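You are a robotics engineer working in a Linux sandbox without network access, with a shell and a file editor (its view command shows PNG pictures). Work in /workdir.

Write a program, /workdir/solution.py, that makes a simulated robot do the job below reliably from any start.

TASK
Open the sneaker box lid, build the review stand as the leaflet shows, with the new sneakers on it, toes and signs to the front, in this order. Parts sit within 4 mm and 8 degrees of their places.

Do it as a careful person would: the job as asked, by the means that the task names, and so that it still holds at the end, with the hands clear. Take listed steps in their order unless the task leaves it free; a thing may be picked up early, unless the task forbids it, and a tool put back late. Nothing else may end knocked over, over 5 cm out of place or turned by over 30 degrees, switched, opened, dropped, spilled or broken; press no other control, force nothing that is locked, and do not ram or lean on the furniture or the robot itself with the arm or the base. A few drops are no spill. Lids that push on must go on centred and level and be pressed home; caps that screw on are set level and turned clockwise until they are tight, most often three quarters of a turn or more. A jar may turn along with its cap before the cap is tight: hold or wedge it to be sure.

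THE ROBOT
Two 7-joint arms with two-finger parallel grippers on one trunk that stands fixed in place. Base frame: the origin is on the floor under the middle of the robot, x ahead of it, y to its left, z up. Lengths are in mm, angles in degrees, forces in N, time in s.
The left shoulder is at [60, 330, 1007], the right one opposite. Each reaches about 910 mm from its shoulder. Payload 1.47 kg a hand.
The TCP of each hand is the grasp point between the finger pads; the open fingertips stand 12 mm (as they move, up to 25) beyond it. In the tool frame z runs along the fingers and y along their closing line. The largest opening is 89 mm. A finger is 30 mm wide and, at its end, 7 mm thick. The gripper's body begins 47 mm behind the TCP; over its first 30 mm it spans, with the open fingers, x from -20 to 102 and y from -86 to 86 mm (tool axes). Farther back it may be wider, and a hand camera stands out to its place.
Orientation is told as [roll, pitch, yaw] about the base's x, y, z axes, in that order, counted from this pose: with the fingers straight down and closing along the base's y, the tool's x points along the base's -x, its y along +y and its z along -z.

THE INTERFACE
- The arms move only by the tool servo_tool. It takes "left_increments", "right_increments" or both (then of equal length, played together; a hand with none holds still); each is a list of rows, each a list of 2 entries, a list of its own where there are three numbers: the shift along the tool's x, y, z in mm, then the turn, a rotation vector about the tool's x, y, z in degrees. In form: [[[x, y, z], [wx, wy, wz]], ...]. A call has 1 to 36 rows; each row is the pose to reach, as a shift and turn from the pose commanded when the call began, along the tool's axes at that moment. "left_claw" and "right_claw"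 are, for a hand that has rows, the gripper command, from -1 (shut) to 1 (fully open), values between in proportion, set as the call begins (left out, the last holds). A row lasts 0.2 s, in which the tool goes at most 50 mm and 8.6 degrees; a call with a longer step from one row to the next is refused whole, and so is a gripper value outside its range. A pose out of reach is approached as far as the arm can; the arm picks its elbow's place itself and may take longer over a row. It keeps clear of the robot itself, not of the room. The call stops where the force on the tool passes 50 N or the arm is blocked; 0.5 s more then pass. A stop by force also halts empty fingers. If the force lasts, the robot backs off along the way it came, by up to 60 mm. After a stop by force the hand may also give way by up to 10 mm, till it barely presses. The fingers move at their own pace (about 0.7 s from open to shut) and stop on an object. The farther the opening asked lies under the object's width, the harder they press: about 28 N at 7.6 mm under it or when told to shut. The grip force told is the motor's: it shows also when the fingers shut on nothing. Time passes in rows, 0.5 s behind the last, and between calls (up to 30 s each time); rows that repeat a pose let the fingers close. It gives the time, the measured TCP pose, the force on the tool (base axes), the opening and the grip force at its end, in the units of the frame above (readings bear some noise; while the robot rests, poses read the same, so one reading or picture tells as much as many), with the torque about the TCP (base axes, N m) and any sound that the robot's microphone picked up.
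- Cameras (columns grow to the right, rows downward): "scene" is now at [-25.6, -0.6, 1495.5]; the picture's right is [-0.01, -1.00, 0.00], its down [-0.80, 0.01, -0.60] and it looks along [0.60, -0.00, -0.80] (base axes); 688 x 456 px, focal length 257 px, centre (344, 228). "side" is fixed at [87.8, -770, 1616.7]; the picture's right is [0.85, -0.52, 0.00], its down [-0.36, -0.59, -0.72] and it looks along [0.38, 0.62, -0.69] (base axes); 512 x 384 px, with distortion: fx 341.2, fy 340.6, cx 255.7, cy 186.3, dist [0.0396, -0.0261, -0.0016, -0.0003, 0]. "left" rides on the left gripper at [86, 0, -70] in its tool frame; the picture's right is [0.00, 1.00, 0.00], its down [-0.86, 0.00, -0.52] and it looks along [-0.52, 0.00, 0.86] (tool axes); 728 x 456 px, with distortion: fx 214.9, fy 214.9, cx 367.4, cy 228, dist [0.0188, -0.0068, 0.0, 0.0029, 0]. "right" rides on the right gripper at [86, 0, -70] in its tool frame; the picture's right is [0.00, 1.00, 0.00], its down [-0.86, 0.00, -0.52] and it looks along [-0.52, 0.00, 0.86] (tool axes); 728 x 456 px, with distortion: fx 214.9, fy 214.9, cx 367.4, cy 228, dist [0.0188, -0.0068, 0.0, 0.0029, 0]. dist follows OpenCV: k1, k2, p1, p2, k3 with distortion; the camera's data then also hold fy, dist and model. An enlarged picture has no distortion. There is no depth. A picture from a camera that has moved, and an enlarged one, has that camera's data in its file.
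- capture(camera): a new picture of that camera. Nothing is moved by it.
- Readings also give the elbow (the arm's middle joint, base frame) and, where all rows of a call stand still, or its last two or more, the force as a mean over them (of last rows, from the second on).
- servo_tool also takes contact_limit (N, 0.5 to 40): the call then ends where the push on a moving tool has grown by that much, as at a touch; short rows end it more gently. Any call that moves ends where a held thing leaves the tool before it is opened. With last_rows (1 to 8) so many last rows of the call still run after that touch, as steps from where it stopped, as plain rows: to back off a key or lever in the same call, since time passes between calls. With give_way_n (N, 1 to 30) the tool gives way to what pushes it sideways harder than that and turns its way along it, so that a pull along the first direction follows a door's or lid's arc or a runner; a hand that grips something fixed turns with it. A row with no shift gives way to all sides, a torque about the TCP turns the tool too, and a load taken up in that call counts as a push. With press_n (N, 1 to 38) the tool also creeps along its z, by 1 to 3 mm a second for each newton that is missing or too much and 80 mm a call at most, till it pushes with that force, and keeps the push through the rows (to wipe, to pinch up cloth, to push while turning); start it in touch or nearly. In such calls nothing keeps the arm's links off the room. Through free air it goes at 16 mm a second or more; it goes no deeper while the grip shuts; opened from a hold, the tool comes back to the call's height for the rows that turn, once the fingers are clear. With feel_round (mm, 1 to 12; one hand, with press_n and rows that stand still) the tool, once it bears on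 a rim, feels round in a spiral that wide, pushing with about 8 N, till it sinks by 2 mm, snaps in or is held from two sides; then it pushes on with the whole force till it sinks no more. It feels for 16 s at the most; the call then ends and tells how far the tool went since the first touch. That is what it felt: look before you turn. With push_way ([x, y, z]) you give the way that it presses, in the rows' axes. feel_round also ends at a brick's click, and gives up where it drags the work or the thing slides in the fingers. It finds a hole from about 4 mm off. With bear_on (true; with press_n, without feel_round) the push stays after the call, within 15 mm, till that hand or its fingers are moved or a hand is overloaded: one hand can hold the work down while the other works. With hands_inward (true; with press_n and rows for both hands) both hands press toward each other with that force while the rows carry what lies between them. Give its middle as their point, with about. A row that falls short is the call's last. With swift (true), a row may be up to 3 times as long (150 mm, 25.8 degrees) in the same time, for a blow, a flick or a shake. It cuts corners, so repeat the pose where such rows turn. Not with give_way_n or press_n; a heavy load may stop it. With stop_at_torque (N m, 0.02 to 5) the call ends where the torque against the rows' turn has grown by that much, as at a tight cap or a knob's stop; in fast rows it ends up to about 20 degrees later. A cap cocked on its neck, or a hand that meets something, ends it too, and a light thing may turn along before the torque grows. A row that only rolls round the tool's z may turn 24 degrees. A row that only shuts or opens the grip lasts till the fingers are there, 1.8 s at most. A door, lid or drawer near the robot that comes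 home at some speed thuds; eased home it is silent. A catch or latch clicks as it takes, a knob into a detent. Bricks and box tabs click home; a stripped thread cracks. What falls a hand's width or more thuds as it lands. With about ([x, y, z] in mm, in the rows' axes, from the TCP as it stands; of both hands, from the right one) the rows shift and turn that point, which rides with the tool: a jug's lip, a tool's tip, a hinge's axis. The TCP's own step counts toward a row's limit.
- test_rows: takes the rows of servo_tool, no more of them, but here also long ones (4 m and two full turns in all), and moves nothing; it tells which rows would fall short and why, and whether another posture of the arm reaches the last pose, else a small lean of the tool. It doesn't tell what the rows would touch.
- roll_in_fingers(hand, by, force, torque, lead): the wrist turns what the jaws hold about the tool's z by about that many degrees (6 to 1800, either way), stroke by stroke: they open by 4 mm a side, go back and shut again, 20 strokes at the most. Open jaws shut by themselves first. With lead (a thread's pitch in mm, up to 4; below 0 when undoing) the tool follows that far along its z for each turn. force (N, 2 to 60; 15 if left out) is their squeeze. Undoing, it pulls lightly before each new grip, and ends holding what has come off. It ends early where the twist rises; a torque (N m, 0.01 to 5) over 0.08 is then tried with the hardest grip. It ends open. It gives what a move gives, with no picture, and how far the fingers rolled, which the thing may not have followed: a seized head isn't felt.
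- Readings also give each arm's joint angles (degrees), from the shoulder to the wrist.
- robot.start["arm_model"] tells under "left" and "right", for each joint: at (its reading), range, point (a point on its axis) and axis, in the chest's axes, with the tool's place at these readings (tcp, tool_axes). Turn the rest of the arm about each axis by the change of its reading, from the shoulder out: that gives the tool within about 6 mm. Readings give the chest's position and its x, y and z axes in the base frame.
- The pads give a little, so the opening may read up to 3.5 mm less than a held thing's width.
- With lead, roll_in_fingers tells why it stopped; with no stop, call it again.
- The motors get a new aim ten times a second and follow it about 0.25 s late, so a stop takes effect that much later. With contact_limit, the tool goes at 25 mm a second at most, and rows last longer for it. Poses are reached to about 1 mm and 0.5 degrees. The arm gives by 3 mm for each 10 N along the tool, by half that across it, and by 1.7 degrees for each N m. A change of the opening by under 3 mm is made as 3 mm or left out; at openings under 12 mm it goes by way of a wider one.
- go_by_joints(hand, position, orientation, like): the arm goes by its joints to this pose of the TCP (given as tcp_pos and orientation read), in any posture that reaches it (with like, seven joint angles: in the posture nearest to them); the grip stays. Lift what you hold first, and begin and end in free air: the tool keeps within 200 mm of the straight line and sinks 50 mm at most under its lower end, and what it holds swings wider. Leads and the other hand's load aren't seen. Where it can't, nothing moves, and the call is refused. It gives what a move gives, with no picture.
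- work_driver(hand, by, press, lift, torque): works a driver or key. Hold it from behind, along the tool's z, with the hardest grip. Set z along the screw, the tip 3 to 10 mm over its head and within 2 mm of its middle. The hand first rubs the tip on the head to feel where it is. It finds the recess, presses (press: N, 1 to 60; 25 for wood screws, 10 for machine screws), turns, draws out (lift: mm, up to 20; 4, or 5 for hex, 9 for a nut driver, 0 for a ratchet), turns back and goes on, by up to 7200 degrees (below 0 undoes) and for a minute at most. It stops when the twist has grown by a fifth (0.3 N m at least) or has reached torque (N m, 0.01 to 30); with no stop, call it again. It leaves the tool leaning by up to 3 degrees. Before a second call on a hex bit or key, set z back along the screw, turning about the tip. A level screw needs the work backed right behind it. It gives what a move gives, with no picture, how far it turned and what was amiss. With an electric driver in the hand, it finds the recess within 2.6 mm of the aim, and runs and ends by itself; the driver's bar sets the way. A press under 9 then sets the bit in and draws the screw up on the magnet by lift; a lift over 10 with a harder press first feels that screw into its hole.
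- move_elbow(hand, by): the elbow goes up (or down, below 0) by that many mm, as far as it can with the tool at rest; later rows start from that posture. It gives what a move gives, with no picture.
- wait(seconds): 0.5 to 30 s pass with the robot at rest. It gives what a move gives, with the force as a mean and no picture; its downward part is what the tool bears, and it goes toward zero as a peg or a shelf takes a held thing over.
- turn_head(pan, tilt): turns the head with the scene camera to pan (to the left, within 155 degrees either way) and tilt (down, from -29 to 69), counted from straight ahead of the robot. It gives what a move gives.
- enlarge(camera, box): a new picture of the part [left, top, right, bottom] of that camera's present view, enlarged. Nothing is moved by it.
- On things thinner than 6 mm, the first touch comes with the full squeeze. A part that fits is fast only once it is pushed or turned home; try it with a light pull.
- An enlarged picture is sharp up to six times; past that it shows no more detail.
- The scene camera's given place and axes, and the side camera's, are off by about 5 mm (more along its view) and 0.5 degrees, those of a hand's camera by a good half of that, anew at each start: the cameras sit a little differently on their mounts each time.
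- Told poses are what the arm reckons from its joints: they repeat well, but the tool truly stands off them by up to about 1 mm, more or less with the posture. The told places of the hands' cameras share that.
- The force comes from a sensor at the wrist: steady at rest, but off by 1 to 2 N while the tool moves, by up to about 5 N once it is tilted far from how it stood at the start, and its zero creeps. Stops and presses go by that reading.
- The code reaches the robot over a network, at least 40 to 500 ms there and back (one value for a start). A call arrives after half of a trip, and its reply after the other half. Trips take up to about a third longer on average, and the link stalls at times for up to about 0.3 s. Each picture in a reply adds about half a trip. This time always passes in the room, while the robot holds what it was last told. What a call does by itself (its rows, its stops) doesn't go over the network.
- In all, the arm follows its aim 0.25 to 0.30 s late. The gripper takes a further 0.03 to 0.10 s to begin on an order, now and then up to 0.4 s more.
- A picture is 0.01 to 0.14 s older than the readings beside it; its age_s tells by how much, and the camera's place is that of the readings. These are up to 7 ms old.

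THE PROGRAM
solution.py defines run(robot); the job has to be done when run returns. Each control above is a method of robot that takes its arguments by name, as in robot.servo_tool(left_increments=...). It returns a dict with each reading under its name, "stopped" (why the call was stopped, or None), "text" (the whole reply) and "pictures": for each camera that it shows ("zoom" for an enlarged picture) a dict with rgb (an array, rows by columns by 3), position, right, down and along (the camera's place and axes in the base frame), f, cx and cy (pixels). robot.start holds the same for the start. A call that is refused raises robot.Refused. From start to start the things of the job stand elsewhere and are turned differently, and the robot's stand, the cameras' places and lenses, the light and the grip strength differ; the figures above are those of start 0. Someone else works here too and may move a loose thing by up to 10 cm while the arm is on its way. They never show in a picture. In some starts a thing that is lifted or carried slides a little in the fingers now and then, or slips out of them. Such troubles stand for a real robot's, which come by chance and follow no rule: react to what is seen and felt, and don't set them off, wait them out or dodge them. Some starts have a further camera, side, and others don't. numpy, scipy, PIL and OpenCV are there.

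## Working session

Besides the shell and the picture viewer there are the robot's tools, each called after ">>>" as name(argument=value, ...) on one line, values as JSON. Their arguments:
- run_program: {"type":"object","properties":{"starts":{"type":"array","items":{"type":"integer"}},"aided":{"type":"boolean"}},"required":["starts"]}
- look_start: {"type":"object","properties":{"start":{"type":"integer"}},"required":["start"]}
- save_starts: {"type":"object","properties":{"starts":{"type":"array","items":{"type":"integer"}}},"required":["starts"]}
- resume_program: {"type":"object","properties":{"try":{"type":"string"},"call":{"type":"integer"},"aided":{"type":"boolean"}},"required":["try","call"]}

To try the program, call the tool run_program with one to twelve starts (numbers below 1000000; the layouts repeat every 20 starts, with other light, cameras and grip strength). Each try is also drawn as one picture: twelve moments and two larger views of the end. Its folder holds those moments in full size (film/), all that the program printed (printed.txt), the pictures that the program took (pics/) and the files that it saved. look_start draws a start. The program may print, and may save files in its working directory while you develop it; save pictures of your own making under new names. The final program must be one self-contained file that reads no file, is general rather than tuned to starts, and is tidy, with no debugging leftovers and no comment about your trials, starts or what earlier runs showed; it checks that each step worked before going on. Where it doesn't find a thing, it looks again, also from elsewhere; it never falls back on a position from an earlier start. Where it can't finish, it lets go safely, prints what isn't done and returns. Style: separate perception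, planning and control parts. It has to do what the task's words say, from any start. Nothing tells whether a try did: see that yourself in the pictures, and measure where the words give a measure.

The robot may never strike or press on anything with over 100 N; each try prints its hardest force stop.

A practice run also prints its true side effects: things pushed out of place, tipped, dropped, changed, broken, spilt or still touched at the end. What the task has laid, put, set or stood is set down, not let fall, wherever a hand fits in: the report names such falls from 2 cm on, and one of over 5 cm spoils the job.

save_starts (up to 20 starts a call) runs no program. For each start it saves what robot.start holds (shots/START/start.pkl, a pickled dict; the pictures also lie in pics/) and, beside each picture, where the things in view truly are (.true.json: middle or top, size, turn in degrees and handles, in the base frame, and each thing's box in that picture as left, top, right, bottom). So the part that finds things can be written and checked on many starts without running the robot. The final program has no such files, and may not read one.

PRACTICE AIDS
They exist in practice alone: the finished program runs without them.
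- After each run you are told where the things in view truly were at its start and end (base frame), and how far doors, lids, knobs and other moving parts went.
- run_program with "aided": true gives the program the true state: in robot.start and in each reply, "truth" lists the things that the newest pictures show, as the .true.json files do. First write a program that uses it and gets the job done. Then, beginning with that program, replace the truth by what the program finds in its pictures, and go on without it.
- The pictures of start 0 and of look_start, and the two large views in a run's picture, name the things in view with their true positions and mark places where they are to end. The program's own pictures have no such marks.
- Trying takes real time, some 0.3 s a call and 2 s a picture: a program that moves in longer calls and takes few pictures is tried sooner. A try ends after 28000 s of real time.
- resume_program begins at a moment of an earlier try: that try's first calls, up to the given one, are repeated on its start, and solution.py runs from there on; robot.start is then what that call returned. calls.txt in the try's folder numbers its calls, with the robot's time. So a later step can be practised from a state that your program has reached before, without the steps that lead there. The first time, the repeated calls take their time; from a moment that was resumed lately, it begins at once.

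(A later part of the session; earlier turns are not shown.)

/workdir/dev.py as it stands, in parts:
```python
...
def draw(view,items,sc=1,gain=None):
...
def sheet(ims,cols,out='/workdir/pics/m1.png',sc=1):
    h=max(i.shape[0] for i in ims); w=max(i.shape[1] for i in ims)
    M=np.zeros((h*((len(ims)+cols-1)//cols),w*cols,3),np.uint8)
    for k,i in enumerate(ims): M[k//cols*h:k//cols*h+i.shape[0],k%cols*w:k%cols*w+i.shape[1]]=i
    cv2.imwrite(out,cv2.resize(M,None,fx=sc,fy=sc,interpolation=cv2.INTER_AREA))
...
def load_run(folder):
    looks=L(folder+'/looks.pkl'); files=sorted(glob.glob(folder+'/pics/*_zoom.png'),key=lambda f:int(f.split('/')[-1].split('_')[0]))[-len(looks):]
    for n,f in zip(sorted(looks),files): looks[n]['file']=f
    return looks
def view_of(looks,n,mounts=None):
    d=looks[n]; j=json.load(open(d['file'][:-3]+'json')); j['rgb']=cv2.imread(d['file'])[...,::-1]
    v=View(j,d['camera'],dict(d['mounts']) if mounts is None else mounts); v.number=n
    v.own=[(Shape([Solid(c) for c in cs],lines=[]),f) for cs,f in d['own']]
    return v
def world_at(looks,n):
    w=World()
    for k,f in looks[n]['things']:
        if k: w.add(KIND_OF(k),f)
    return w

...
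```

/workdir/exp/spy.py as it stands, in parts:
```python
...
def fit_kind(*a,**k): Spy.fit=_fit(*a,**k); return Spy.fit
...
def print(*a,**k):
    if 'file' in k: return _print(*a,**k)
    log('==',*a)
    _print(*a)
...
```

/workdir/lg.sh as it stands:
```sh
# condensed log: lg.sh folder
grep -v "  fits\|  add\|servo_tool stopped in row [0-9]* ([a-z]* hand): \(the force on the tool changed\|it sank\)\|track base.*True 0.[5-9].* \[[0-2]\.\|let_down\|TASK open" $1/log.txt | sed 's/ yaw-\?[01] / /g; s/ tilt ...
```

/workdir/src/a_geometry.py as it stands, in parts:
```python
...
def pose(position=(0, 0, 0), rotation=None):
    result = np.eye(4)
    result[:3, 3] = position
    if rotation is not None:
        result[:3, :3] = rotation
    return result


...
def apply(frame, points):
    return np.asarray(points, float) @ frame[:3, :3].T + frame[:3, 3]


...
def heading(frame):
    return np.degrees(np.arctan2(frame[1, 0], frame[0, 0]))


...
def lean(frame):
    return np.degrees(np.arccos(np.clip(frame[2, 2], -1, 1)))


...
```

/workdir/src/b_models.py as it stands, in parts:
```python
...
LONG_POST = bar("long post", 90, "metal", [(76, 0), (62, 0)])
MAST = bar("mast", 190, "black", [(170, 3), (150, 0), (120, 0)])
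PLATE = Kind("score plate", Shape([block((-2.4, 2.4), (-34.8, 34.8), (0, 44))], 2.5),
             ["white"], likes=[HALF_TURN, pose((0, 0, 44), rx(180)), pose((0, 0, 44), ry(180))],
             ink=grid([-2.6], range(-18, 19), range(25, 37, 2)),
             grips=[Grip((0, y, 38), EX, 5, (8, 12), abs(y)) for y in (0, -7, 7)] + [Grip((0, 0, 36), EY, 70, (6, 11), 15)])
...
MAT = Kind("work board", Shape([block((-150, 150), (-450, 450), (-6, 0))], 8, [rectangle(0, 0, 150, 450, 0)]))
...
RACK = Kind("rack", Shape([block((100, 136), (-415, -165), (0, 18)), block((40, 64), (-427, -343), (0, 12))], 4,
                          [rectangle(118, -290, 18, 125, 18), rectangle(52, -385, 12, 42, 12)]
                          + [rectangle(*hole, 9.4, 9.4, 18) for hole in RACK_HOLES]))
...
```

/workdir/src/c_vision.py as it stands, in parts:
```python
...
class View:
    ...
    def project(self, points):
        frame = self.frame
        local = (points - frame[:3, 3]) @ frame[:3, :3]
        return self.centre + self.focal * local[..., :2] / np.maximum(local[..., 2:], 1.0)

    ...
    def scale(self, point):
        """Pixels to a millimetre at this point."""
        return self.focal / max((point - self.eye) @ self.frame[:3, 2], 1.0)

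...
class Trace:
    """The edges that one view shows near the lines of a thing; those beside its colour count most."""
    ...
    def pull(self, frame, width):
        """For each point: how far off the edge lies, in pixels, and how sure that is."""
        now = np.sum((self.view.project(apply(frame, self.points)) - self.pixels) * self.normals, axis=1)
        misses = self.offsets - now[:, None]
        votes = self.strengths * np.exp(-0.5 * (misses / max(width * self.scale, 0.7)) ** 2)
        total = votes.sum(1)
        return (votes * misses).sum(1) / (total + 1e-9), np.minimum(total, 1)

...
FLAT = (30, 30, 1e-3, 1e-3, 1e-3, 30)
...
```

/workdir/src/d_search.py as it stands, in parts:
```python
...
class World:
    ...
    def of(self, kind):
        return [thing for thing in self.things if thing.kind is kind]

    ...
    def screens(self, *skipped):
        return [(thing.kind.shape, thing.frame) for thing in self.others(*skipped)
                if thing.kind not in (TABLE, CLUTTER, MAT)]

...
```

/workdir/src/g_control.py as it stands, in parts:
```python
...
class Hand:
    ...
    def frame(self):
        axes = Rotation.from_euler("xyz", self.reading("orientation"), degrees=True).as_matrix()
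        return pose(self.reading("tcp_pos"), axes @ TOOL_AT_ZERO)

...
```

```bash
cd /workdir && python3 - <<'EOF'
from dev import *
looks=load_run('runs/025_start34')
for n in sorted(looks):
    if n>=177:
        d={}
        for t in looks[n]['truth']: d.setdefault(t['name'],[]).append([int(x) for x in t['centre']]+[t.get('yaw'),t.get('tilt')])
        print(n,looks[n]['camera'],{k[:9]:v for k,v in d.items() if k in('stand base','sign mast','title sign')}, looks[n]['hands']['right'][0][:3,3].round())
ims=[view_of(looks,n).rgb[...,::-1] for n in (198,212,216,226)]
sheet(ims,2,sc=.9)
EOF
grep "  fits" runs/025_start33/log.txt | head -24 | cut -c1-130
```

```text
177 right {'stand bas': [[604, -111, 728, -90.0, 0]], 'sign mast': [[775, -540, 811, -90.0, 8]], 'title sig': [[701, -375, 749, -90.0, 0]]} [703. -54. 820.]
178 scene {'stand bas': [[604, -111, 728, -90.0, 0]], 'sign mast': [[775, -540, 811, -90.0, 8]], 'title sig': [[701, -375, 749, -90.0, 0]]} [703. -54. 820.]
183 right {'stand bas': [[604, -111, 728, -90.0, 0]], 'sign mast': [[775, -540, 811, -90.0, 8]], 'title sig': [[701, -375, 749, -90.0, 0]]} [702. -52. 837.]
184 scene {'stand bas': [[604, -111, 728, -90.0, 0]], 'sign mast': [[775, -540, 811, -90.0, 8]], 'title sig': [[701, -375, 749, -90.0, 0]]} [702. -52. 837.]
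188 right {'stand bas': [[604, -111, 728, -90.0, 0]], 'sign mast': [[775, -540, 811, -90.0, 8]], 'title sig': [[701, -375, 749, -90.0, 0]]} [ 763. -440.  857.]
197 right {'stand bas': [[604, -111, 728, -90.0, 0]], 'sign mast': [[775, -540, 811, -90.0, 8]], 'title sig': [[701, -375, 749, -90.0, 0]]} [ 762. -340.  838.]
198 scene {'stand bas': [[604, -111, 728, -90.0, 0]], 'sign mast': [[775, -540, 811, -90.0, 8]], 'title sig': [[701, -375, 749, -90.0, 0]]} [ 762. -340.  838.]
212 right {'stand bas': [[631, -215, 728, -90.0, 0]], 'sign mast': [[805, -654, 811, -90.0, 11]], 'title sig': [[727, -483, 749, -121.0, 0]]} [ 817. -570.  801.]
216 right {'stand bas': [[631, -215, 728, -90.0, 0]], 'sign mast': [[805, -654, 811, -90.0, 11]], 'title sig': [[727, -483, 749, -121.0, 0]]} [ 828. -560.  806.]
226 right {'stand bas': [[631, -205, 728, -90.0, 0]], 'sign mast': [[809, -643, 811, -90.0, 11]], 'title sig': [[730, -473, 749, -121.0, 0]]} [ 799. -507.  801.]
230 right {'stand bas': [[631, -205, 728, -90.0, 0]], 'sign mast': [[809, -643, 811, -90.0, 11]], 'title sig': [[730, -472, 749, -121.0, 0]]} [ 837. -511.  820.]
233 right {'stand bas': [[631, -205, 728, -90.0, 0]], 'sign mast': [[809, -643, 811, -90.0, 11]], 'title sig': [[730, -472, 749, -121.0, 0]]} [ 852. -499.  832.]
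237 right {'stand bas': [[631, -205, 728, -90.0, 0]], 'sign mast': [[809, -643, 811, -90.0, 11]], 'title sig': [[730, -472, 749, -121.0, 0]]} [ 824. -505.  833.]
240 right {'stand bas': [[631, -205, 728, -90.0, 0]], 'sign mast': [[809, -643, 811, -90.0, 11]], 'title sig': [[730, -472, 749, -121.0, 0]]} [ 826. -511.  844.]
248 right {'stand bas': [[631, -205, 728, -90.0, 0]], 'sign mast': [[809, -643, 811, -90.0, 11]], 'title sig': [[730, -472, 749, -121.0, 0]]} [ 771. -487.  960.]
251 right {'stand bas': [[631, -205, 728, -90.0, 0]], 'sign mast': [[809, -643, 811, -90.0, 11]], 'title sig': [[730, -472, 749, -121.0, 0]]} [ 766. -508.  959.]
252 scene {'stand bas': [[631, -205, 728, -90.0, 0]], 'sign mast': [[809, -643, 811, -90.0, 11]], 'title sig': [[730, -472, 749, -121.0, 0]]} [ 766. -508.  959.]
255 right {'stand bas': [[631, -205, 728, -90.0, 0]], 'sign mast': [[809, -643, 811, -90.0, 11]], 'title sig': [[730, -472, 749, -121.0, 0]]} [ 758. -494.  954.]
256 scene {'stand bas': [[631, -205, 728, -90.0, 0]], 'sign mast': [[809, -643, 811, -90.0, 11]], 'title sig': [[730, -472, 749, -121.0, 0]]} [ 758. -494.  954.]
    8 #5   fits box [5] [0.53, 0.3, 0.24, 0.22] [657.7 339.2 716. ]
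    8 #5   fits base [5] [0.72, 0.55, 0.55, 0.52] [658.5  43.4 716. ]
    8 #5   fits leaflet [5] [0.66, 0.45, 0.42, 0.33] [936.4  91.1 710. ]
   31 #16   fits base [16] [0.75, 0.42, 0.36, 0.28] [644.6  40.9 716. ]
   31 #16   fits work board [5] [0.38, 0.24, 0.22, 0.21] [640.   -6.2 716. ]
   44 #24   fits box [5] [0.57, 0.2, 0.2, 0.16] [647.2 333.  716. ]
   44 #24   fits leaflet [5] [0.55, 0.38, 0.27, 0.27] [922.   76.5 710. ]
   44 #24   fits title sign [19, 23, 24] [0.62, 0.62, 0.33, 0.3, 0.3] [ 698.5 -225.9  716. ]
   44 #24   fits heel rest [19, 23, 24] [0.64, 0.55, 0.42, 0.38, 0.29] [ 625.  -186.3  716. ]
   44 #24   fits toe rest [19, 23, 24] [0.63, 0.63, 0.33, 0.29, 0.28] [ 513.9 -198.   716. ]
   44 #24   fits score plate [19, 23, 24] [0.37, 0.34, 0.32, 0.28, 0.27] [ 698.1 -387.5  716. ]
   44 #24   fits mast [19, 23, 24] [0.46, 0.36, 0.33, 0.32, 0.32] [ 763.9 -393.7  716. ]
   44 #24   fits long post [19, 23, 24] [0.53, 0.41, 0.36, 0.35, 0.34] [ 761.1 -240.6  716. ]
   44 #24   fits short post [19, 23, 24] [0.54, 0.54, 0.47, 0.34, 0.33] [ 833.8 -193.5  710. ]
   78 #28   fits score plate [23, 27, 28] [0.38, 0.3, 0.29, 0.29, 0.29] [ 698.2 -386.7  716. ]
   78 #28   fits mast [23, 27, 28] [0.35, 0.35, 0.33, 0.3, 0.3] [ 908.4 -300.2  718. ]
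   78 #28   fits long post [23, 27, 28] [0.46, 0.34, 0.33, 0.33, 0.32] [ 761.2 -239.9  716. ]
   78 #28   fits short post [23, 27, 28] [0.54, 0.53, 0.51, 0.32, 0.32] [ 833.6 -193.2  710. ]
  113 #32   fits score plate [27, 31, 32] [0.35, 0.35, 0.34, 0.31, 0.31] [ 698.3 -386.1  716. ]
  113 #32   fits mast [27, 31, 32] [0.64, 0.37, 0.36, 0.35, 0.34] [ 762.  -390.1  716. ]
  113 #32   fits long post [27, 31, 32] [0.44, 0.39, 0.3, 0.3, 0.3] [ 761.2 -240.   716. ]
  154 #40   fits score plate [36, 39, 40] [0.42, 0.41, 0.31, 0.3, 0.3] [ 695.5 -386.7  716. ]
  177 #49   fits long post [44, 48, 49] [0.31, 0.31, 0.29, 0.29, 0.29] [ 911.  -267.6  718. ]
  193 #54   fits long post [48, 53, 54] [0.33, 0.31, 0.31, 0.31, 0.3] [ 994.4 -439.6  718. ]
```

View /workdir/pics/m1.png

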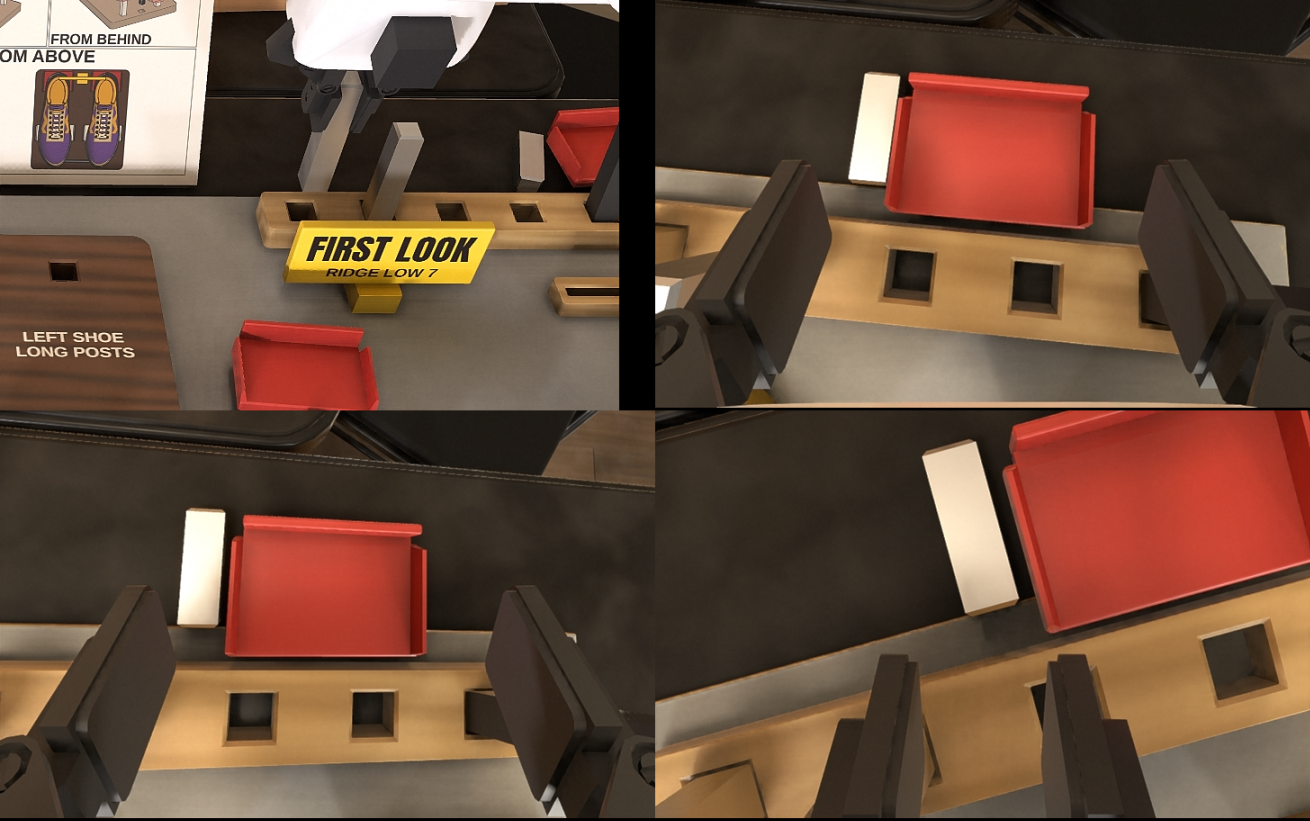

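```bash
cd /workdir && grep "  add\|  fits" runs/025_start34/log.txt | head -48 | cut -c1-130; python3 - <<'EOF'
from dev import *
looks=load_run('runs/025_start34')
last=None
for n in sorted(looks):
    for t in looks[n]['truth']:
        if t['name']=='sign mast' and (t['centre'],t['tilt'])!=last: last=(t['centre'],t['tilt']); print(n,last,looks[n]['hands']['right'][0][:3,3].round())
EOF
```

```text
    8 #5   fits box [5] [0.47, 0.36, 0.28, 0.2] [650.7 189.9 716. ]
    8 #5   add box [650.7 189.9 716. ] 0 
    8 #5   fits base [5] [0.65, 0.49, 0.48, 0.46] [ 650.7 -107.2  716. ]
    8 #5   add base [ 650.7 -107.2  716. ] 0 ERR[5.7 2.8 0. ] yaw0 tilt 0.0/0
    8 #5   fits leaflet [5] [0.58, 0.34, 0.33, 0.3] [915.4 -69.1 710. ]
    8 #5   add leaflet [915.4 -69.1 710. ] 0 
   25 #14   fits base [14] [0.56, 0.39, 0.35, 0.28] [ 644.8 -108.3  716. ]
   25 #14   fits work board [5] [0.37, 0.31, 0.3, 0.24] [ 641.3 -152.2  716. ]
   25 #14   add work board [ 641.3 -152.2  716. ] 0 
   25 #14   add rack [ 641.3 -152.2  716. ] 0 
   25 #14   add table [ 641.3 -152.2  716. ] 0 
   25 #14   add what stands behind [ 641.3 -152.2  716. ] 0 
   36 #22   fits box [5] [0.57, 0.26, 0.22, 0.17] [649.  184.6 716. ]
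   36 #22   fits title sign [18, 21, 22] [0.69, 0.69, 0.33, 0.33, 0.27] [ 701.7 -375.2  716. ]
   36 #22   add title sign [ 701.7 -375.2  716. ] 0 ERR[ 0.7 -0.2  0.5] yaw-0 tilt 0.0/0
   36 #22   fits heel rest [18, 21, 22] [0.62, 0.48, 0.47, 0.42, 0.33] [ 614.  -309.2  716. ]
   36 #22   add heel rest [ 614.  -309.2  716. ] -6 ERR[ 1.2 -0.5  0.5] yaw-1 tilt 0.0/0
   36 #22   fits toe rest [18, 21, 22] [0.64, 0.62, 0.46, 0.32, 0.28] [ 626.5 -574.   716. ]
   36 #22   add toe rest [ 626.5 -574.   716. ] 98 ERR[0.5 0.  0.5] yaw0 tilt 0.0/0
   36 #22   add toe rest [ 540.6 -340.3  716. ] 0 ERR[ 0.6 -0.3  0.5] yaw0 tilt 0.0/0
   36 #22   fits score plate [18, 21, 22] [0.47, 0.38, 0.3, 0.29, 0.28] [ 697.4 -535.1  716. ]
   36 #22   fits mast [18, 21, 22] [0.5, 0.38, 0.31, 0.3, 0.28] [ 764. -540.  716.]
   36 #22   fits long post [18, 21, 22] [0.64, 0.63, 0.37, 0.34, 0.29] [ 763.9 -390.2  716. ]
   36 #22   add long post [ 763.9 -390.2  716. ] 0 ERR[ 0.9 -0.2  0. ] yaw0 tilt 0.0/0
   36 #22   add long post [ 763.8 -440.1  716. ] 0 ERR[ 0.8 -0.1  0. ] yaw0 tilt 0.0/0
   36 #22   fits short post [18, 21, 22] [0.69, 0.69, 0.48, 0.35, 0.34] [ 829.3 -385.1  710. ]
   36 #22   add short post [ 829.3 -385.1  710. ] 10 ERR[ 1.3 -0.1  0. ] yaw-0 tilt 0.0/0
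   71 #27   fits heel rest [21, 26, 27] [0.46, 0.33, 0.29, 0.24, 0.24] [ 820.7 -569.2  710. ]
   71 #27   fits score plate [21, 26, 27] [0.44, 0.34, 0.26, 0.24, 0.23] [ 697.3 -534.8  716. ]
   71 #27   fits mast [21, 26, 27] [0.37, 0.36, 0.33, 0.33, 0.31] [ 915. -480.  718.]
   71 #27   fits short post [21, 26, 27] [0.5, 0.37, 0.35, 0.34, 0.31] [ 852.  -520.6  718. ]
   71 #27   add short post [ 852.  -520.6  718. ] 75 ERR[0.8 0.7 0. ] yaw-30 tilt 90.0/90
  105 #31   fits heel rest [26, 30, 31] [0.47, 0.36, 0.33, 0.29, 0.27] [ 821.  -569.4  710. ]
  105 #31   add heel rest [ 821.  -569.4  710. ] 6 ERR[ 0.2 -0.1  0.5] yaw-0 tilt 0.0/0
  105 #31   fits score plate [26, 30, 31] [0.46, 0.42, 0.39, 0.33, 0.26] [ 562.9 -325.7  718.4]
  105 #31   fits mast [26, 30, 31] [0.4, 0.36, 0.32, 0.3, 0.3] [ 460.3 -564.8  718. ]
  144 #39   fits score plate [34, 38, 39] [0.55, 0.55, 0.32, 0.31, 0.3] [ 697.1 -535.4  716. ]
  144 #39   add score plate [ 697.1 -535.4  716. ] 0 ERR[ 0.1 -0.4  0. ] yaw-0 tilt 0.0/0
  164 #47   fits mast [42, 46, 47] [0.36, 0.36, 0.33, 0.31, 0.29] [ 915.  -563.2  718. ]
  179 #51   fits mast [46, 50, 51] [0.38, 0.36, 0.35, 0.35, 0.34] [ 914.9 -563.1  718. ]
  195 #55   fits mast [50, 54, 55] [0.38, 0.33, 0.33, 0.32, 0.31] [ 459.5 -731.3  718. ]
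  217 #64   fits mast [59, 63, 64] [0.33, 0.29, 0.27, 0.26, 0.25] [ 458.9 -251.5  718. ]
  231 #68   fits mast [63, 67, 68] [0.31, 0.29, 0.29, 0.28, 0.28] [ 458.8 -147.5  718. ]
  247 #72   fits mast [67, 71, 72] [0.31, 0.3, 0.3, 0.3, 0.3] [467.5  33.4 718. ]
  274 #83   fits mast [78, 82, 83] [0.31, 0.31, 0.3, 0.3, 0.3] [655.7 390.6 718. ]
  293 #88   fits mast [82, 87, 88] [0.38, 0.33, 0.33, 0.32, 0.31] [473.5  92.  718. ]
  312 #92   fits mast [87, 91, 92] [0.43, 0.38, 0.35, 0.35, 0.33] [914.  417.3 718. ]
  312 #92   add mast [914.  417.3 718. ] 90 ERR[ 56.  957.4 -93. ] yaw-0 tilt 90.0/0
5 ([763.0, -540.0, 811.0], 0) [ 400. -400. 1119.]
132 ([775.0, -540.0, 811.0], 8) [ 697. -528.  833.]
212 ([805.0, -654.0, 811.0], 11) [ 817. -570.  801.]
226 ([809.0, -643.0, 811.0], 11) [ 799. -507.  801.]
```

```bash
cd /workdir && python3 - <<'EOF'
from dev import *
ims=[]
for run,ns,n2,items in (('025_start33',(19,23,24),24,((LONG_POST,(763,-290,716)),(MAST,(763,-390,716)),(PLATE,(697,-385,716)))),('025_start34',(18,21,22),22,((MAST,(763,-540,716)),(PLATE,(697,-535,716))))):
    looks=load_run('runs/'+run); W=world_at(looks,ns[-1]+4 if ns[-1]+4 in looks else ns[-1]+5)
    m=looks[max(n for n in looks if n<60)]['mounts']
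    views=[view_of(looks,n,dict(m)) for n in ns]
    print(run,W.of(MAT)[0].frame[:3,3],heading(W.of(MAT)[0].frame),[round(v.scale(np.array([763,-390,750])),2) for v in views])
    dr=[]
    for kind,p in items:
        f=fit_kind(views,kind,pose(p),W.screens(),FLAT,1.8); dr.append((kind.shape,f.frame))
        print(' ',kind.name,round(f.score,2),f.frame[:3,3]-p)
        for v in views:
            t=Trace(v,kind,f.frame,W.screens(),2); s=t.pull(f.frame,.8)[1]
            g=fit_kind([v],kind,f.frame,W.screens(),(2,2,2,.01,.01,.01),1.8)
            print('     ',v.camera,[(int(a),int((t.axes==a).sum()),round(float(s[t.axes==a].mean()),2)) for a in set(t.axes)],'alone',round(g.score,2),g.frame[:3,3]-f.frame[:3,3])
    for v in views:
        c=v.project(np.array(items[-1][1])+[30,40,60]).astype(int); im=draw(v,dr+[(RACK.shape,W.of(MAT)[0].frame)],sc=2)
        im=cv2.copyMakeBorder(im,300,300,300,300,0); ims.append(im[2*c[1]+40:2*c[1]+560,2*c[0]+40:2*c[0]+560])
sheet(ims,3)
EOF
```

```text
025_start33 [643.49  -0.92 716.  ] -0.08742103492571035 [np.float64(0.87), np.float64(1.06), np.float64(0.86)]
  long post 0.5 [-1.8  -0.35  0.  ]
      right [(0, 22, 0.57), (1, 22, 0.45), (2, 84, 0.74)] alone 0.66 [ 0.26 -0.06  1.22]
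      right [(0, 22, 0.56), (1, 22, 0.59), (2, 84, 0.65)] alone 0.65 [0.01 0.22 0.6 ]
      scene [(0, 22, 0.17), (1, 22, 0.63), (2, 83, 0.16)] alone 0.69 [-0.2  -1.57  0.49]
  mast 0.39 [-1.06 -0.2   0.  ]
      right [(0, 14, 0.35), (1, 14, 0.22), (2, 129, 0.82)] alone 0.75 [ 0.1  -0.08  1.19]
      right [(0, 14, 0.65), (1, 14, 0.83), (2, 119, 0.78)] alone 0.73 [-0.69 -0.17  1.1 ]
      scene [(0, 14, 0.05), (1, 10, 0.49), (2, 129, 0.03)] alone 0.76 [-1.19 -1.96 -0.2 ]
  score plate 0.4 [-1.53 -1.91 -0.  ]
      right [(0, 4, 0.19), (1, 56, 0.43), (2, 40, 0.55)] alone 0.5 [ 0.26 -0.16  0.82]
      right [(0, 4, 0.47), (1, 56, 0.49), (2, 1, 0.0)] alone 0.44 [-0.27  0.64  0.84]
      scene [(0, 4, 0.16), (1, 56, 0.14), (2, 39, 0.57)] alone 0.5 [-1.02  0.15 -0.85]
025_start34 [ 645.19 -150.07  716.  ] 0.03179784943790646 [np.float64(1.06), np.float64(0.86), np.float64(0.86)]
  mast 0.5 [ 0.99 -0.02  0.  ]
      right [(0, 14, 0.63), (1, 14, 0.48), (2, 129, 0.84)] alone 0.79 [ 0.21 -0.19  0.59]
      right [(0, 14, 0.6), (1, 14, 0.81), (2, 129, 0.6)] alone 0.66 [-0.51  0.01  0.23]
      scene [(0, 14, 0.21), (1, 11, 0.52), (2, 129, 0.13)] alone 0.76 [-0.89 -1.26 -0.02]
  score plate 0.47 [ 0.36 -0.11 -0.  ]
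      right [(0, 4, 0.41), (1, 56, 0.65), (2, 41, 0.79)] alone 0.67 [ 0.2  -0.25  0.5 ]
      right [(0, 4, 0.9), (1, 56, 0.58), (2, 5, 0.48)] alone 0.6 [-0.24  0.25  0.71]
      scene [(0, 4, 0.25), (1, 56, 0.15), (2, 38, 0.28)] alone 0.51 [-1.08 -0.24 -0.76]
```

View /workdir/pics/m1.png

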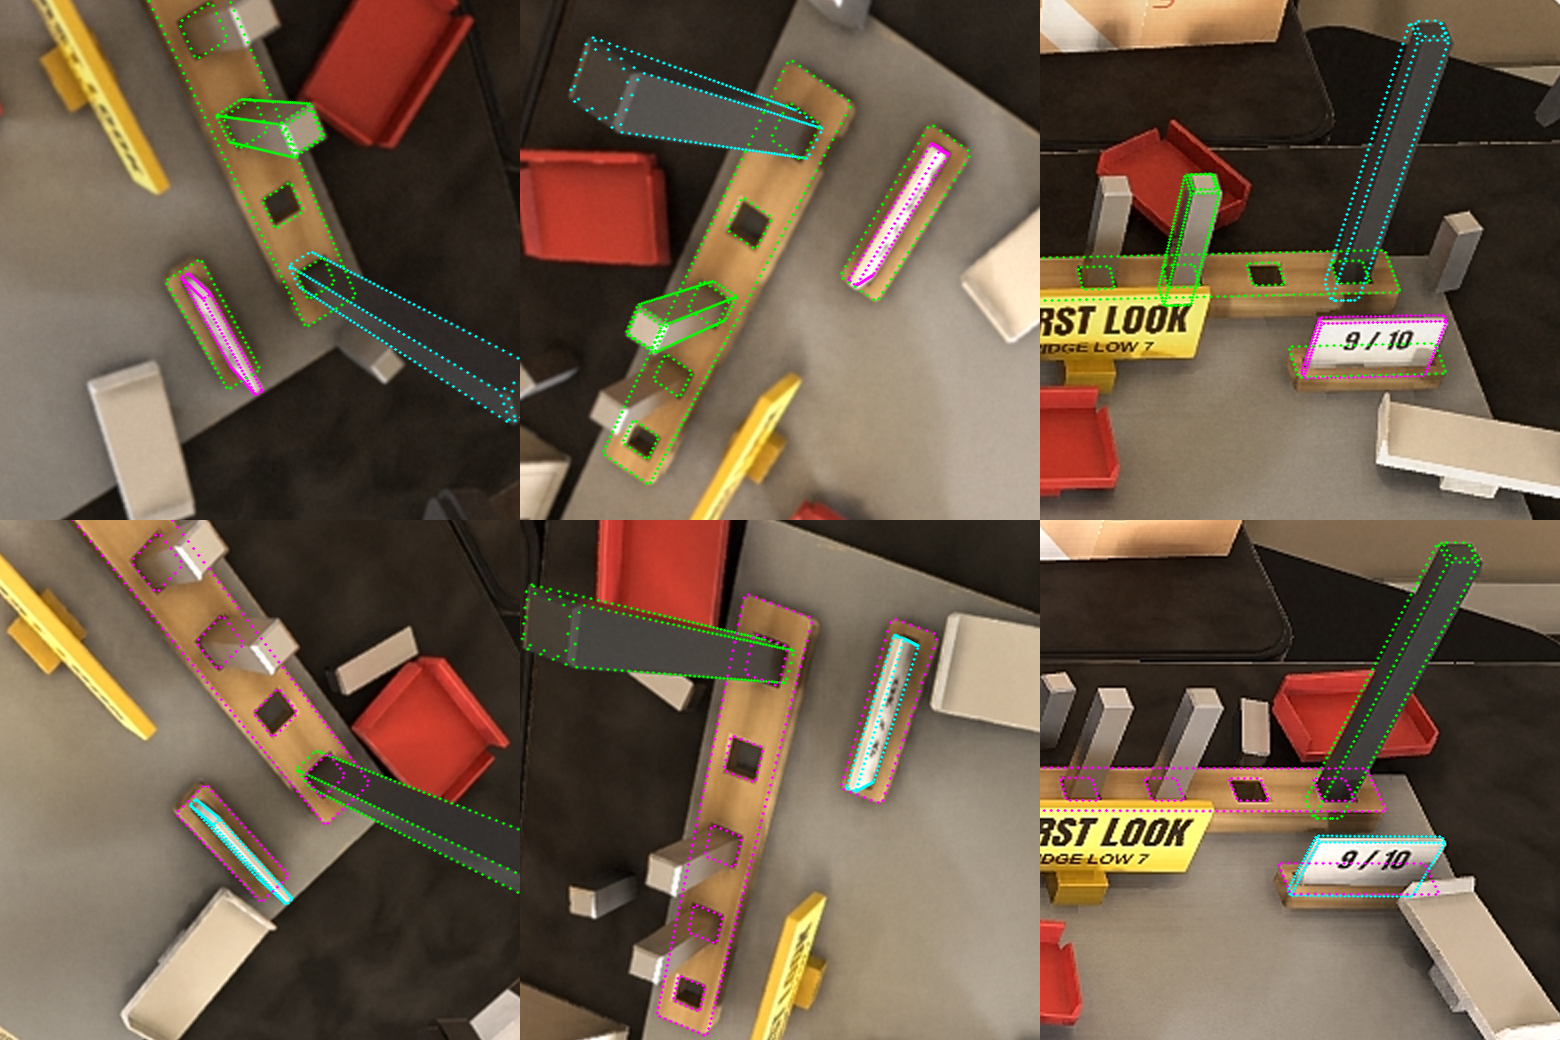

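```bash
cd /workdir && grep "  add" runs/025_start21/log.txt | cut -c1-110 | sed -n '8,18p'; sh lg.sh runs/025_start21 165 | grep -v "pinch\|  down \|  hold\|seated" | sed -n '8,75p'
```

```text
   44 #24   add title sign [ 700.3 -174.7  716. ] 0 ERR[-0.7  0.3  0.5] yaw0 tilt 0.0/0
   44 #24   add heel rest [ 626.6 -134.9  716. ] 0 ERR[-0.2  0.1  0.5] yaw-0 tilt 0.0/0
   44 #24   add heel rest [ 844.7 -324.3  710. ] -165 ERR[-0.4  0.9  0.5] yaw1 tilt 0.0/0
   44 #24   add toe rest [ 539.3 -140.3  716. ] 0 ERR[-0.7 -0.3  0.5] yaw0 tilt 0.0/0
   44 #24   add toe rest [ 603.8 -434.3  710. ] 90 ERR[-0.2  0.7  0.5] yaw0 tilt 0.0/0
   44 #24   add score plate [ 696.5 -334.7  716. ] 0 ERR[-0.5  0.3 -0. ] yaw-0 tilt 0.0/0
   44 #24   add mast [ 762.8 -339.3  716. ] 0 ERR[-0.2  0.7 -0. ] yaw-0 tilt 0.0/0
   44 #24   add long post [ 762.6 -239.6  716. ] 0 ERR[-0.4  0.4 -0. ] yaw-0 tilt 0.0/0
   44 #24   add long post [ 762.6 -189.7  716. ] 0 ERR[-0.4  0.3 -0. ] yaw-0 tilt 0.0/0
   44 #24   add short post [ 887.7 -128.1  710. ] 8 ERR[-1.3  0.9  0. ] yaw-1 tilt 0.0/0
   44 #24   add short post [ 519.2 -319.1  716. ] 24 ERR[-0.8 -0.1 -0. ] yaw0 tilt 0.0/0
  107 #46   track box [42, 45, 46] True 0.53 n741 [2.7 0.3] 
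  115 #50   track box [50] True 0.71 n41 [2.8 0.2] 
  136 #54     servo_tool None  ['left hand out of reach, approached as far as the arm can']
  148 #62   track open box [58, 61, 62] True 0.68 n794 [5.  0.6] 
  148 #62 MOVE ('score plate', 'right', 31, 'direct', 'tilt 15>15 w5 at [ 696.5 -334.7  738. ] margin 2.5')
  162 #67   track score plate [67] True 0.82 n98 [1.  0.2] ERR[-0.   1.1 -0. ]
  187 #82 == placed score plate
  187 #82 TASK face_front
  215 #100 MOVE ('short post', 'left', 29, 'direct', 'tilt 30>30 w16 at [ 519.2 -319.1  741. ] margin 2.5')
  230 #106   track short post [106] True 0.82 n56 [1.5 0. ] ERR[-0.9  1.4 -0. ]
  257 #122 == placed rear short post
  257 #122 MOVE ('short post', 'right', 58, 'direct', 'tilt 45>45 w16 at [ 887.7 -128.1  735. ] margin 2.5')
  268 #126     go_by_joints None  
  274 #130   track short post [130] True 0.79 n44 [0.9 0.3] ERR[-0.8  0.2  0. ]
  303 #147 == placed front short post
  303 #147 MOVE ('long post', 'right', 10, 'direct', 'tilt 15>15 w16 at [ 762.6 -189.7  761. ] margin 2.5')
  311 #151   track long post [151] True 0.82 n98 [0.3 0.3] ERR[-0.1  0.3 -0. ]
  334 #166 == placed rear long post
  334 #166 MOVE ('long post', 'right', 8, 'direct', 'tilt 15>15 w16 at [ 762.6 -239.6  761. ] margin 2.5')
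  339 #169   track long post [169] True 0.83 n96 [0.3 0.1] ERR[-0.1  0.4 -0. ]
  366 #185 == placed front long post
  366 #185 MOVE ('heel rest', 'left', 18, 'direct', 'tilt 15>15 w80 at [ 629.8 -134.9  735.5] margin 2.5')
  376 #189     go_by_joints None  
  383 #193   track heel rest [193] True 0.83 n218 [0.4 0.1] ERR[-0.1  0.4  0.5]
  411 #209 == placed right heel rest
  411 #209 MOVE ('mast', 'right', 14, 'stage [ 762.7 -189.4  716. ]', 'tilt 15>15 w16 at [ 762.8 -339.3  811. ] margin 2.5')
  425 #216   track mast [216] True 0.58 n74 [0.6 0.3] ERR[ 0.1  0.2 -0. ]
  451 #231 MOVE ('heel rest', 'right', 58, 'stage [ 534.7 -299.5  716. ]', 'tilt 30>30 w80 at [ 841.6 -325.1  729.5] margin 2.5')
  459 #234   track heel rest [234] True 0.81 n242 [0.7 0.2] ERR[-0.1  0.2  0.5]
  486 #248 MOVE ('heel rest', 'right', 24, 'direct', 'tilt 15>15 w80 at [ 538.7 -299.5  735.5] margin 2.5')
  489 #251   track heel rest [251] True 0.84 n219 [1.9 0.2] ERR[0.6 0.7 0.5]
  515 #267 == placed left heel rest
  515 #267 MOVE ('toe rest', 'left', 6, 'direct', 'tilt 0>0 w42 at [ 539.3 -140.3  732.5] margin 2.5')
  528 #273   track toe rest [273] True 0.84 n183 [1.2 0.3] ERR[-0.4  0.9  0.5]
  556 #290 == placed right toe rest
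  556 #290 MOVE ('toe rest', 'right', 10, 'direct', 'tilt 0>0 w42 at [ 603.8 -434.3  726.5] margin 2.5')
  564 #293     go_by_joints None  
  568 #296   track toe rest [296] True 0.86 n186 [0.4 0.1] ERR[-0.5  0.5  0.5]
  595 #312 == placed left toe rest
  595 #312 MOVE ('right sneaker', 'left', 16, 'direct', 'tilt 16>16 w8 at [644.8 440.7 764. ] margin 2.5')
  605 #316     go_by_joints None  
  609 #319   track right sneaker [319] True 0.54 n327 [0.3 0.1] ERR[-0.9  0.7  0. ]
  650 #345 == placed right sneaker
  650 #345 MOVE ('left sneaker', 'left', 9, 'direct', 'tilt 16>16 w8 at [643. 338. 764.] margin 2.5')
  656 #348   track left sneaker [348] True 0.59 n295 [0.5 0.1] ERR[-0.4  0.7  0. ]
  694 #371 == placed left sneaker
  694 #371 MOVE ('mast', 'right', 32, 'direct', 'tilt 30>30 w16 at [ 763.9 -190.2  811. ] margin 2.5')
  707 #378   track mast [378] True 0.80 n41 [0.1 0.6] ERR[-0.1  0.6  0. ]
  716 #382    detour 27
  757 #393    detour 24
  770 #400    detour 14
  782 #407 == trying to place the mast: the right hand did not arrive: out of reach
  782 #407 TASK free
  782 #407    detour 21
  789 #409 == trying to set down the mast: the mast slipped out
  789 #409 TASK free
  791 #410 TASK find_lost
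  802 #418   track mast [414, 417, 418] False 0.52 n517 [0. 0.] ERR[-62.6  -1.   78.2] yaw3500
  825 #423   track mast [417, 422, 423] True 0.54 n497 [ 67.2 146. ] ERR[-0.1  0.9  0.3] yaw-2 tilt 99.3/100
  825 #423 TASK review
  855 #431   track base [427, 430] False 0.16 n292 [0. 0.] ERR[-10.5 145.    0. ] yaw31
  855 #431   tie 431 False 0.28 n222 by 0.0
  860 #435   track base [430, 434] False 0.17 n277 [0. 0.] ERR[-10.5 145.    0. ] yaw31
  860 #435   tie 435 False 0.28 n222 by 0.0
  867 #439   track base [434, 438] False 0.18 n370 [0. 0.] ERR[-10.5 145.    0. ] yaw31
  867 #439   tie 439 False 0.27 n185 by 0.0
  877 #444   track base [438, 443] False 0.15 n308 [0. 0.] ERR[-10.5 145.    0. ] yaw31
  877 #444   tie 444 False 0.28 n222 by 0.0
```

```bash
cd /workdir && grep -n "#3[789][0-9] \|#40[0-9] " runs/025_start21/log.txt | cut -c1-190; python3 - <<'EOF'
from dev import *
looks=load_run('runs/025_start21')
ns=[n for n in sorted(looks) if 378<=n<=414]
for n in ns:
    d={}
    for t in looks[n]['truth']: d.setdefault(t['name'],[]).append([int(x) for x in t['centre']]+[t.get('yaw'),t.get('tilt')])
    h=looks[n]['hands']['right']
    print(n,looks[n]['camera'],{k[:9]:v for k,v in d.items() if k in('stand base','sign mast')}, h[0][:3,3].round(),round(180-lean(h[0])), h[2] is not None and apply(h[0]@h[2],[0,0,95]).round())
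ims=[]
for n in ns[:6]:
    v=view_of(looks,n); h=looks[n]['hands']['right']
    ims.append(draw(v,[(MAST.shape,h[0]@h[2])] if h[3] else []))
sheet(ims,3,sc=.75)
EOF
```

```text
197:  694 #371   track base [367, 370] True 0.65 n245 [0.7 0.7] ERR[-0.1  0.9  0. ] yaw-0 tilt 0.0/0
198:  694 #371   seated left sneaker [367, 370, 371] True 0.65/0.67 n1210 [ 0.8 -1.5 -0. ] [-0.  -0.1  0.7] ERR[-0.9  0.4 -0. ] yaw0 tilt 0.1/0 
199:  694 #371 == placed left sneaker
200:  694 #371 MOVE ('mast', 'right', 32, 'direct', 'tilt 30>30 w16 at [ 763.9 -190.2  811. ] margin 2.5')
201:  707 #378   track mast [378] True 0.80 n41 [0.1 0.6] ERR[-0.1  0.6  0. ] yaw1 tilt 0.0/0
202:  713 #381   pinch 16.1 [0.3 0.5 0.7] [  6.  35.   7.  92. -21.  25.  27.]
203:  716 #382    detour 27
204:  729 #387   track base [386] True 0.75 n71 [0.9 0.2] ERR[-0.5  0.1  0. ] yaw-0 tilt 0.0/0
205:  729 #387   hold [386, 387] 0.67 n86 [ 3.5 -0.4 -3. ] [-0.3  0.  -0.2] was ERR[ 0.1  0.6 13.4] yaw0 tilt 0.1/0 now ERR[ 1.7  0.5 17.8] yaw1 tilt 0.4/0
206:  734 #389     servo_tool stopped in row 8 (right hand): the force on the tool changed by as much as was asked; the commanded pose now l  
207:  734 #389     down  [ 0.3  0.4 17.7] [0.4 0.  0.9]
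208:  736 #390     servo_tool stopped in row 5 (right hand): the force on the tool changed by as much as was asked; the commanded pose now l  
209:  736 #390     down  [ 0.2  0.5 17.7] [ 0.5 -0.2  1.4]
210:  753 #391     down feel [-1.3 -4.8 16.4] [1.8 1.5 7.3]
211:  755 #392     servo_tool stopped in row 5 (right hand): the force on the tool changed by as much as was asked; the commanded pose now l  
212:  755 #392     down  [-1.5 -4.2 16.4] [0.5 0.4 1.5]
213:  755 #392   let_down [-1.5 -4.2 16.4] 16.1
214:  757 #393    detour 24
215:  770 #400   track base [396, 399, 400] True 0.76 n520 [0.3 0. ] ERR[-0.3  0.3  0. ] yaw-0 tilt 0.0/0
216:  770 #400    detour 14
217:  778 #405   track base [404] True 0.75 n71 [0.4 0. ] ERR[-0.5 -0.   0. ] yaw-0 tilt 0.0/0
218:  778 #405   hold [404, 405] 0.59 n97 [ 0.  -0.4  5.6] [0.1 0.1 0. ] was ERR[ 1.2 -0.5 16.3] yaw-0 tilt 0.1/1 now ERR[ 4.   0.1 11.5] yaw-0 tilt 0.0/1
219:  782 #407 == trying to place the mast: the right hand did not arrive: out of reach
220:  782 #407 TASK free
221:  782 #407    detour 21
222:  789 #409 == trying to set down the mast: the mast slipped out
223:  789 #409 TASK free
378 right {'stand bas': [[605, 89, 728, -90.0, 0]], 'sign mast': [[764, -191, 811, -90.0, 0]]} [ 762. -191.  957.] 30 [ 734. -191. 1004.]
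386 right {'stand bas': [[605, 89, 728, -90.0, 0]], 'sign mast': [[713, 89, 846, -91.0, 0]]} [711.  90. 939.] 30 [713.  90. 859.]
387 scene {'stand bas': [[605, 89, 728, -90.0, 0]], 'sign mast': [[713, 89, 846, -91.0, 0]]} [711.  90. 939.] 30 [713.  90. 859.]
396 right {'stand bas': [[605, 89, 728, -90.0, 0]], 'sign mast': [[540, 66, 1020, 7.0, 25]]} [ 517.   96. 1103.] 15 [ 536.   74. 1034.]
399 right {'stand bas': [[605, 89, 728, -90.0, 0]], 'sign mast': [[579, 59, 977, -112.0, 26]]} [ 607.   33. 1059.] 10 [585.  54. 990.]
400 scene {'stand bas': [[605, 89, 728, -90.0, 0]], 'sign mast': [[579, 59, 977, -112.0, 26]]} [ 607.   33. 1059.] 10 [585.  54. 990.]
404 right {'stand bas': [[605, 89, 728, -90.0, 0]], 'sign mast': [[712, 89, 843, -90.0, 1]]} [709.  88. 934.] 30 [713.  89. 859.]
405 scene {'stand bas': [[605, 89, 728, -90.0, 0]], 'sign mast': [[712, 89, 843, -90.0, 1]]} [709.  88. 934.] 30 [713.  89. 859.]
414 right {'stand bas': [[615, -56, 728, -121.0, 0]], 'sign mast': [[820, -135, 733, -36.0, 100]]} [ 707. -140. 1018.] 15 [ 716. -167.  943.]
```

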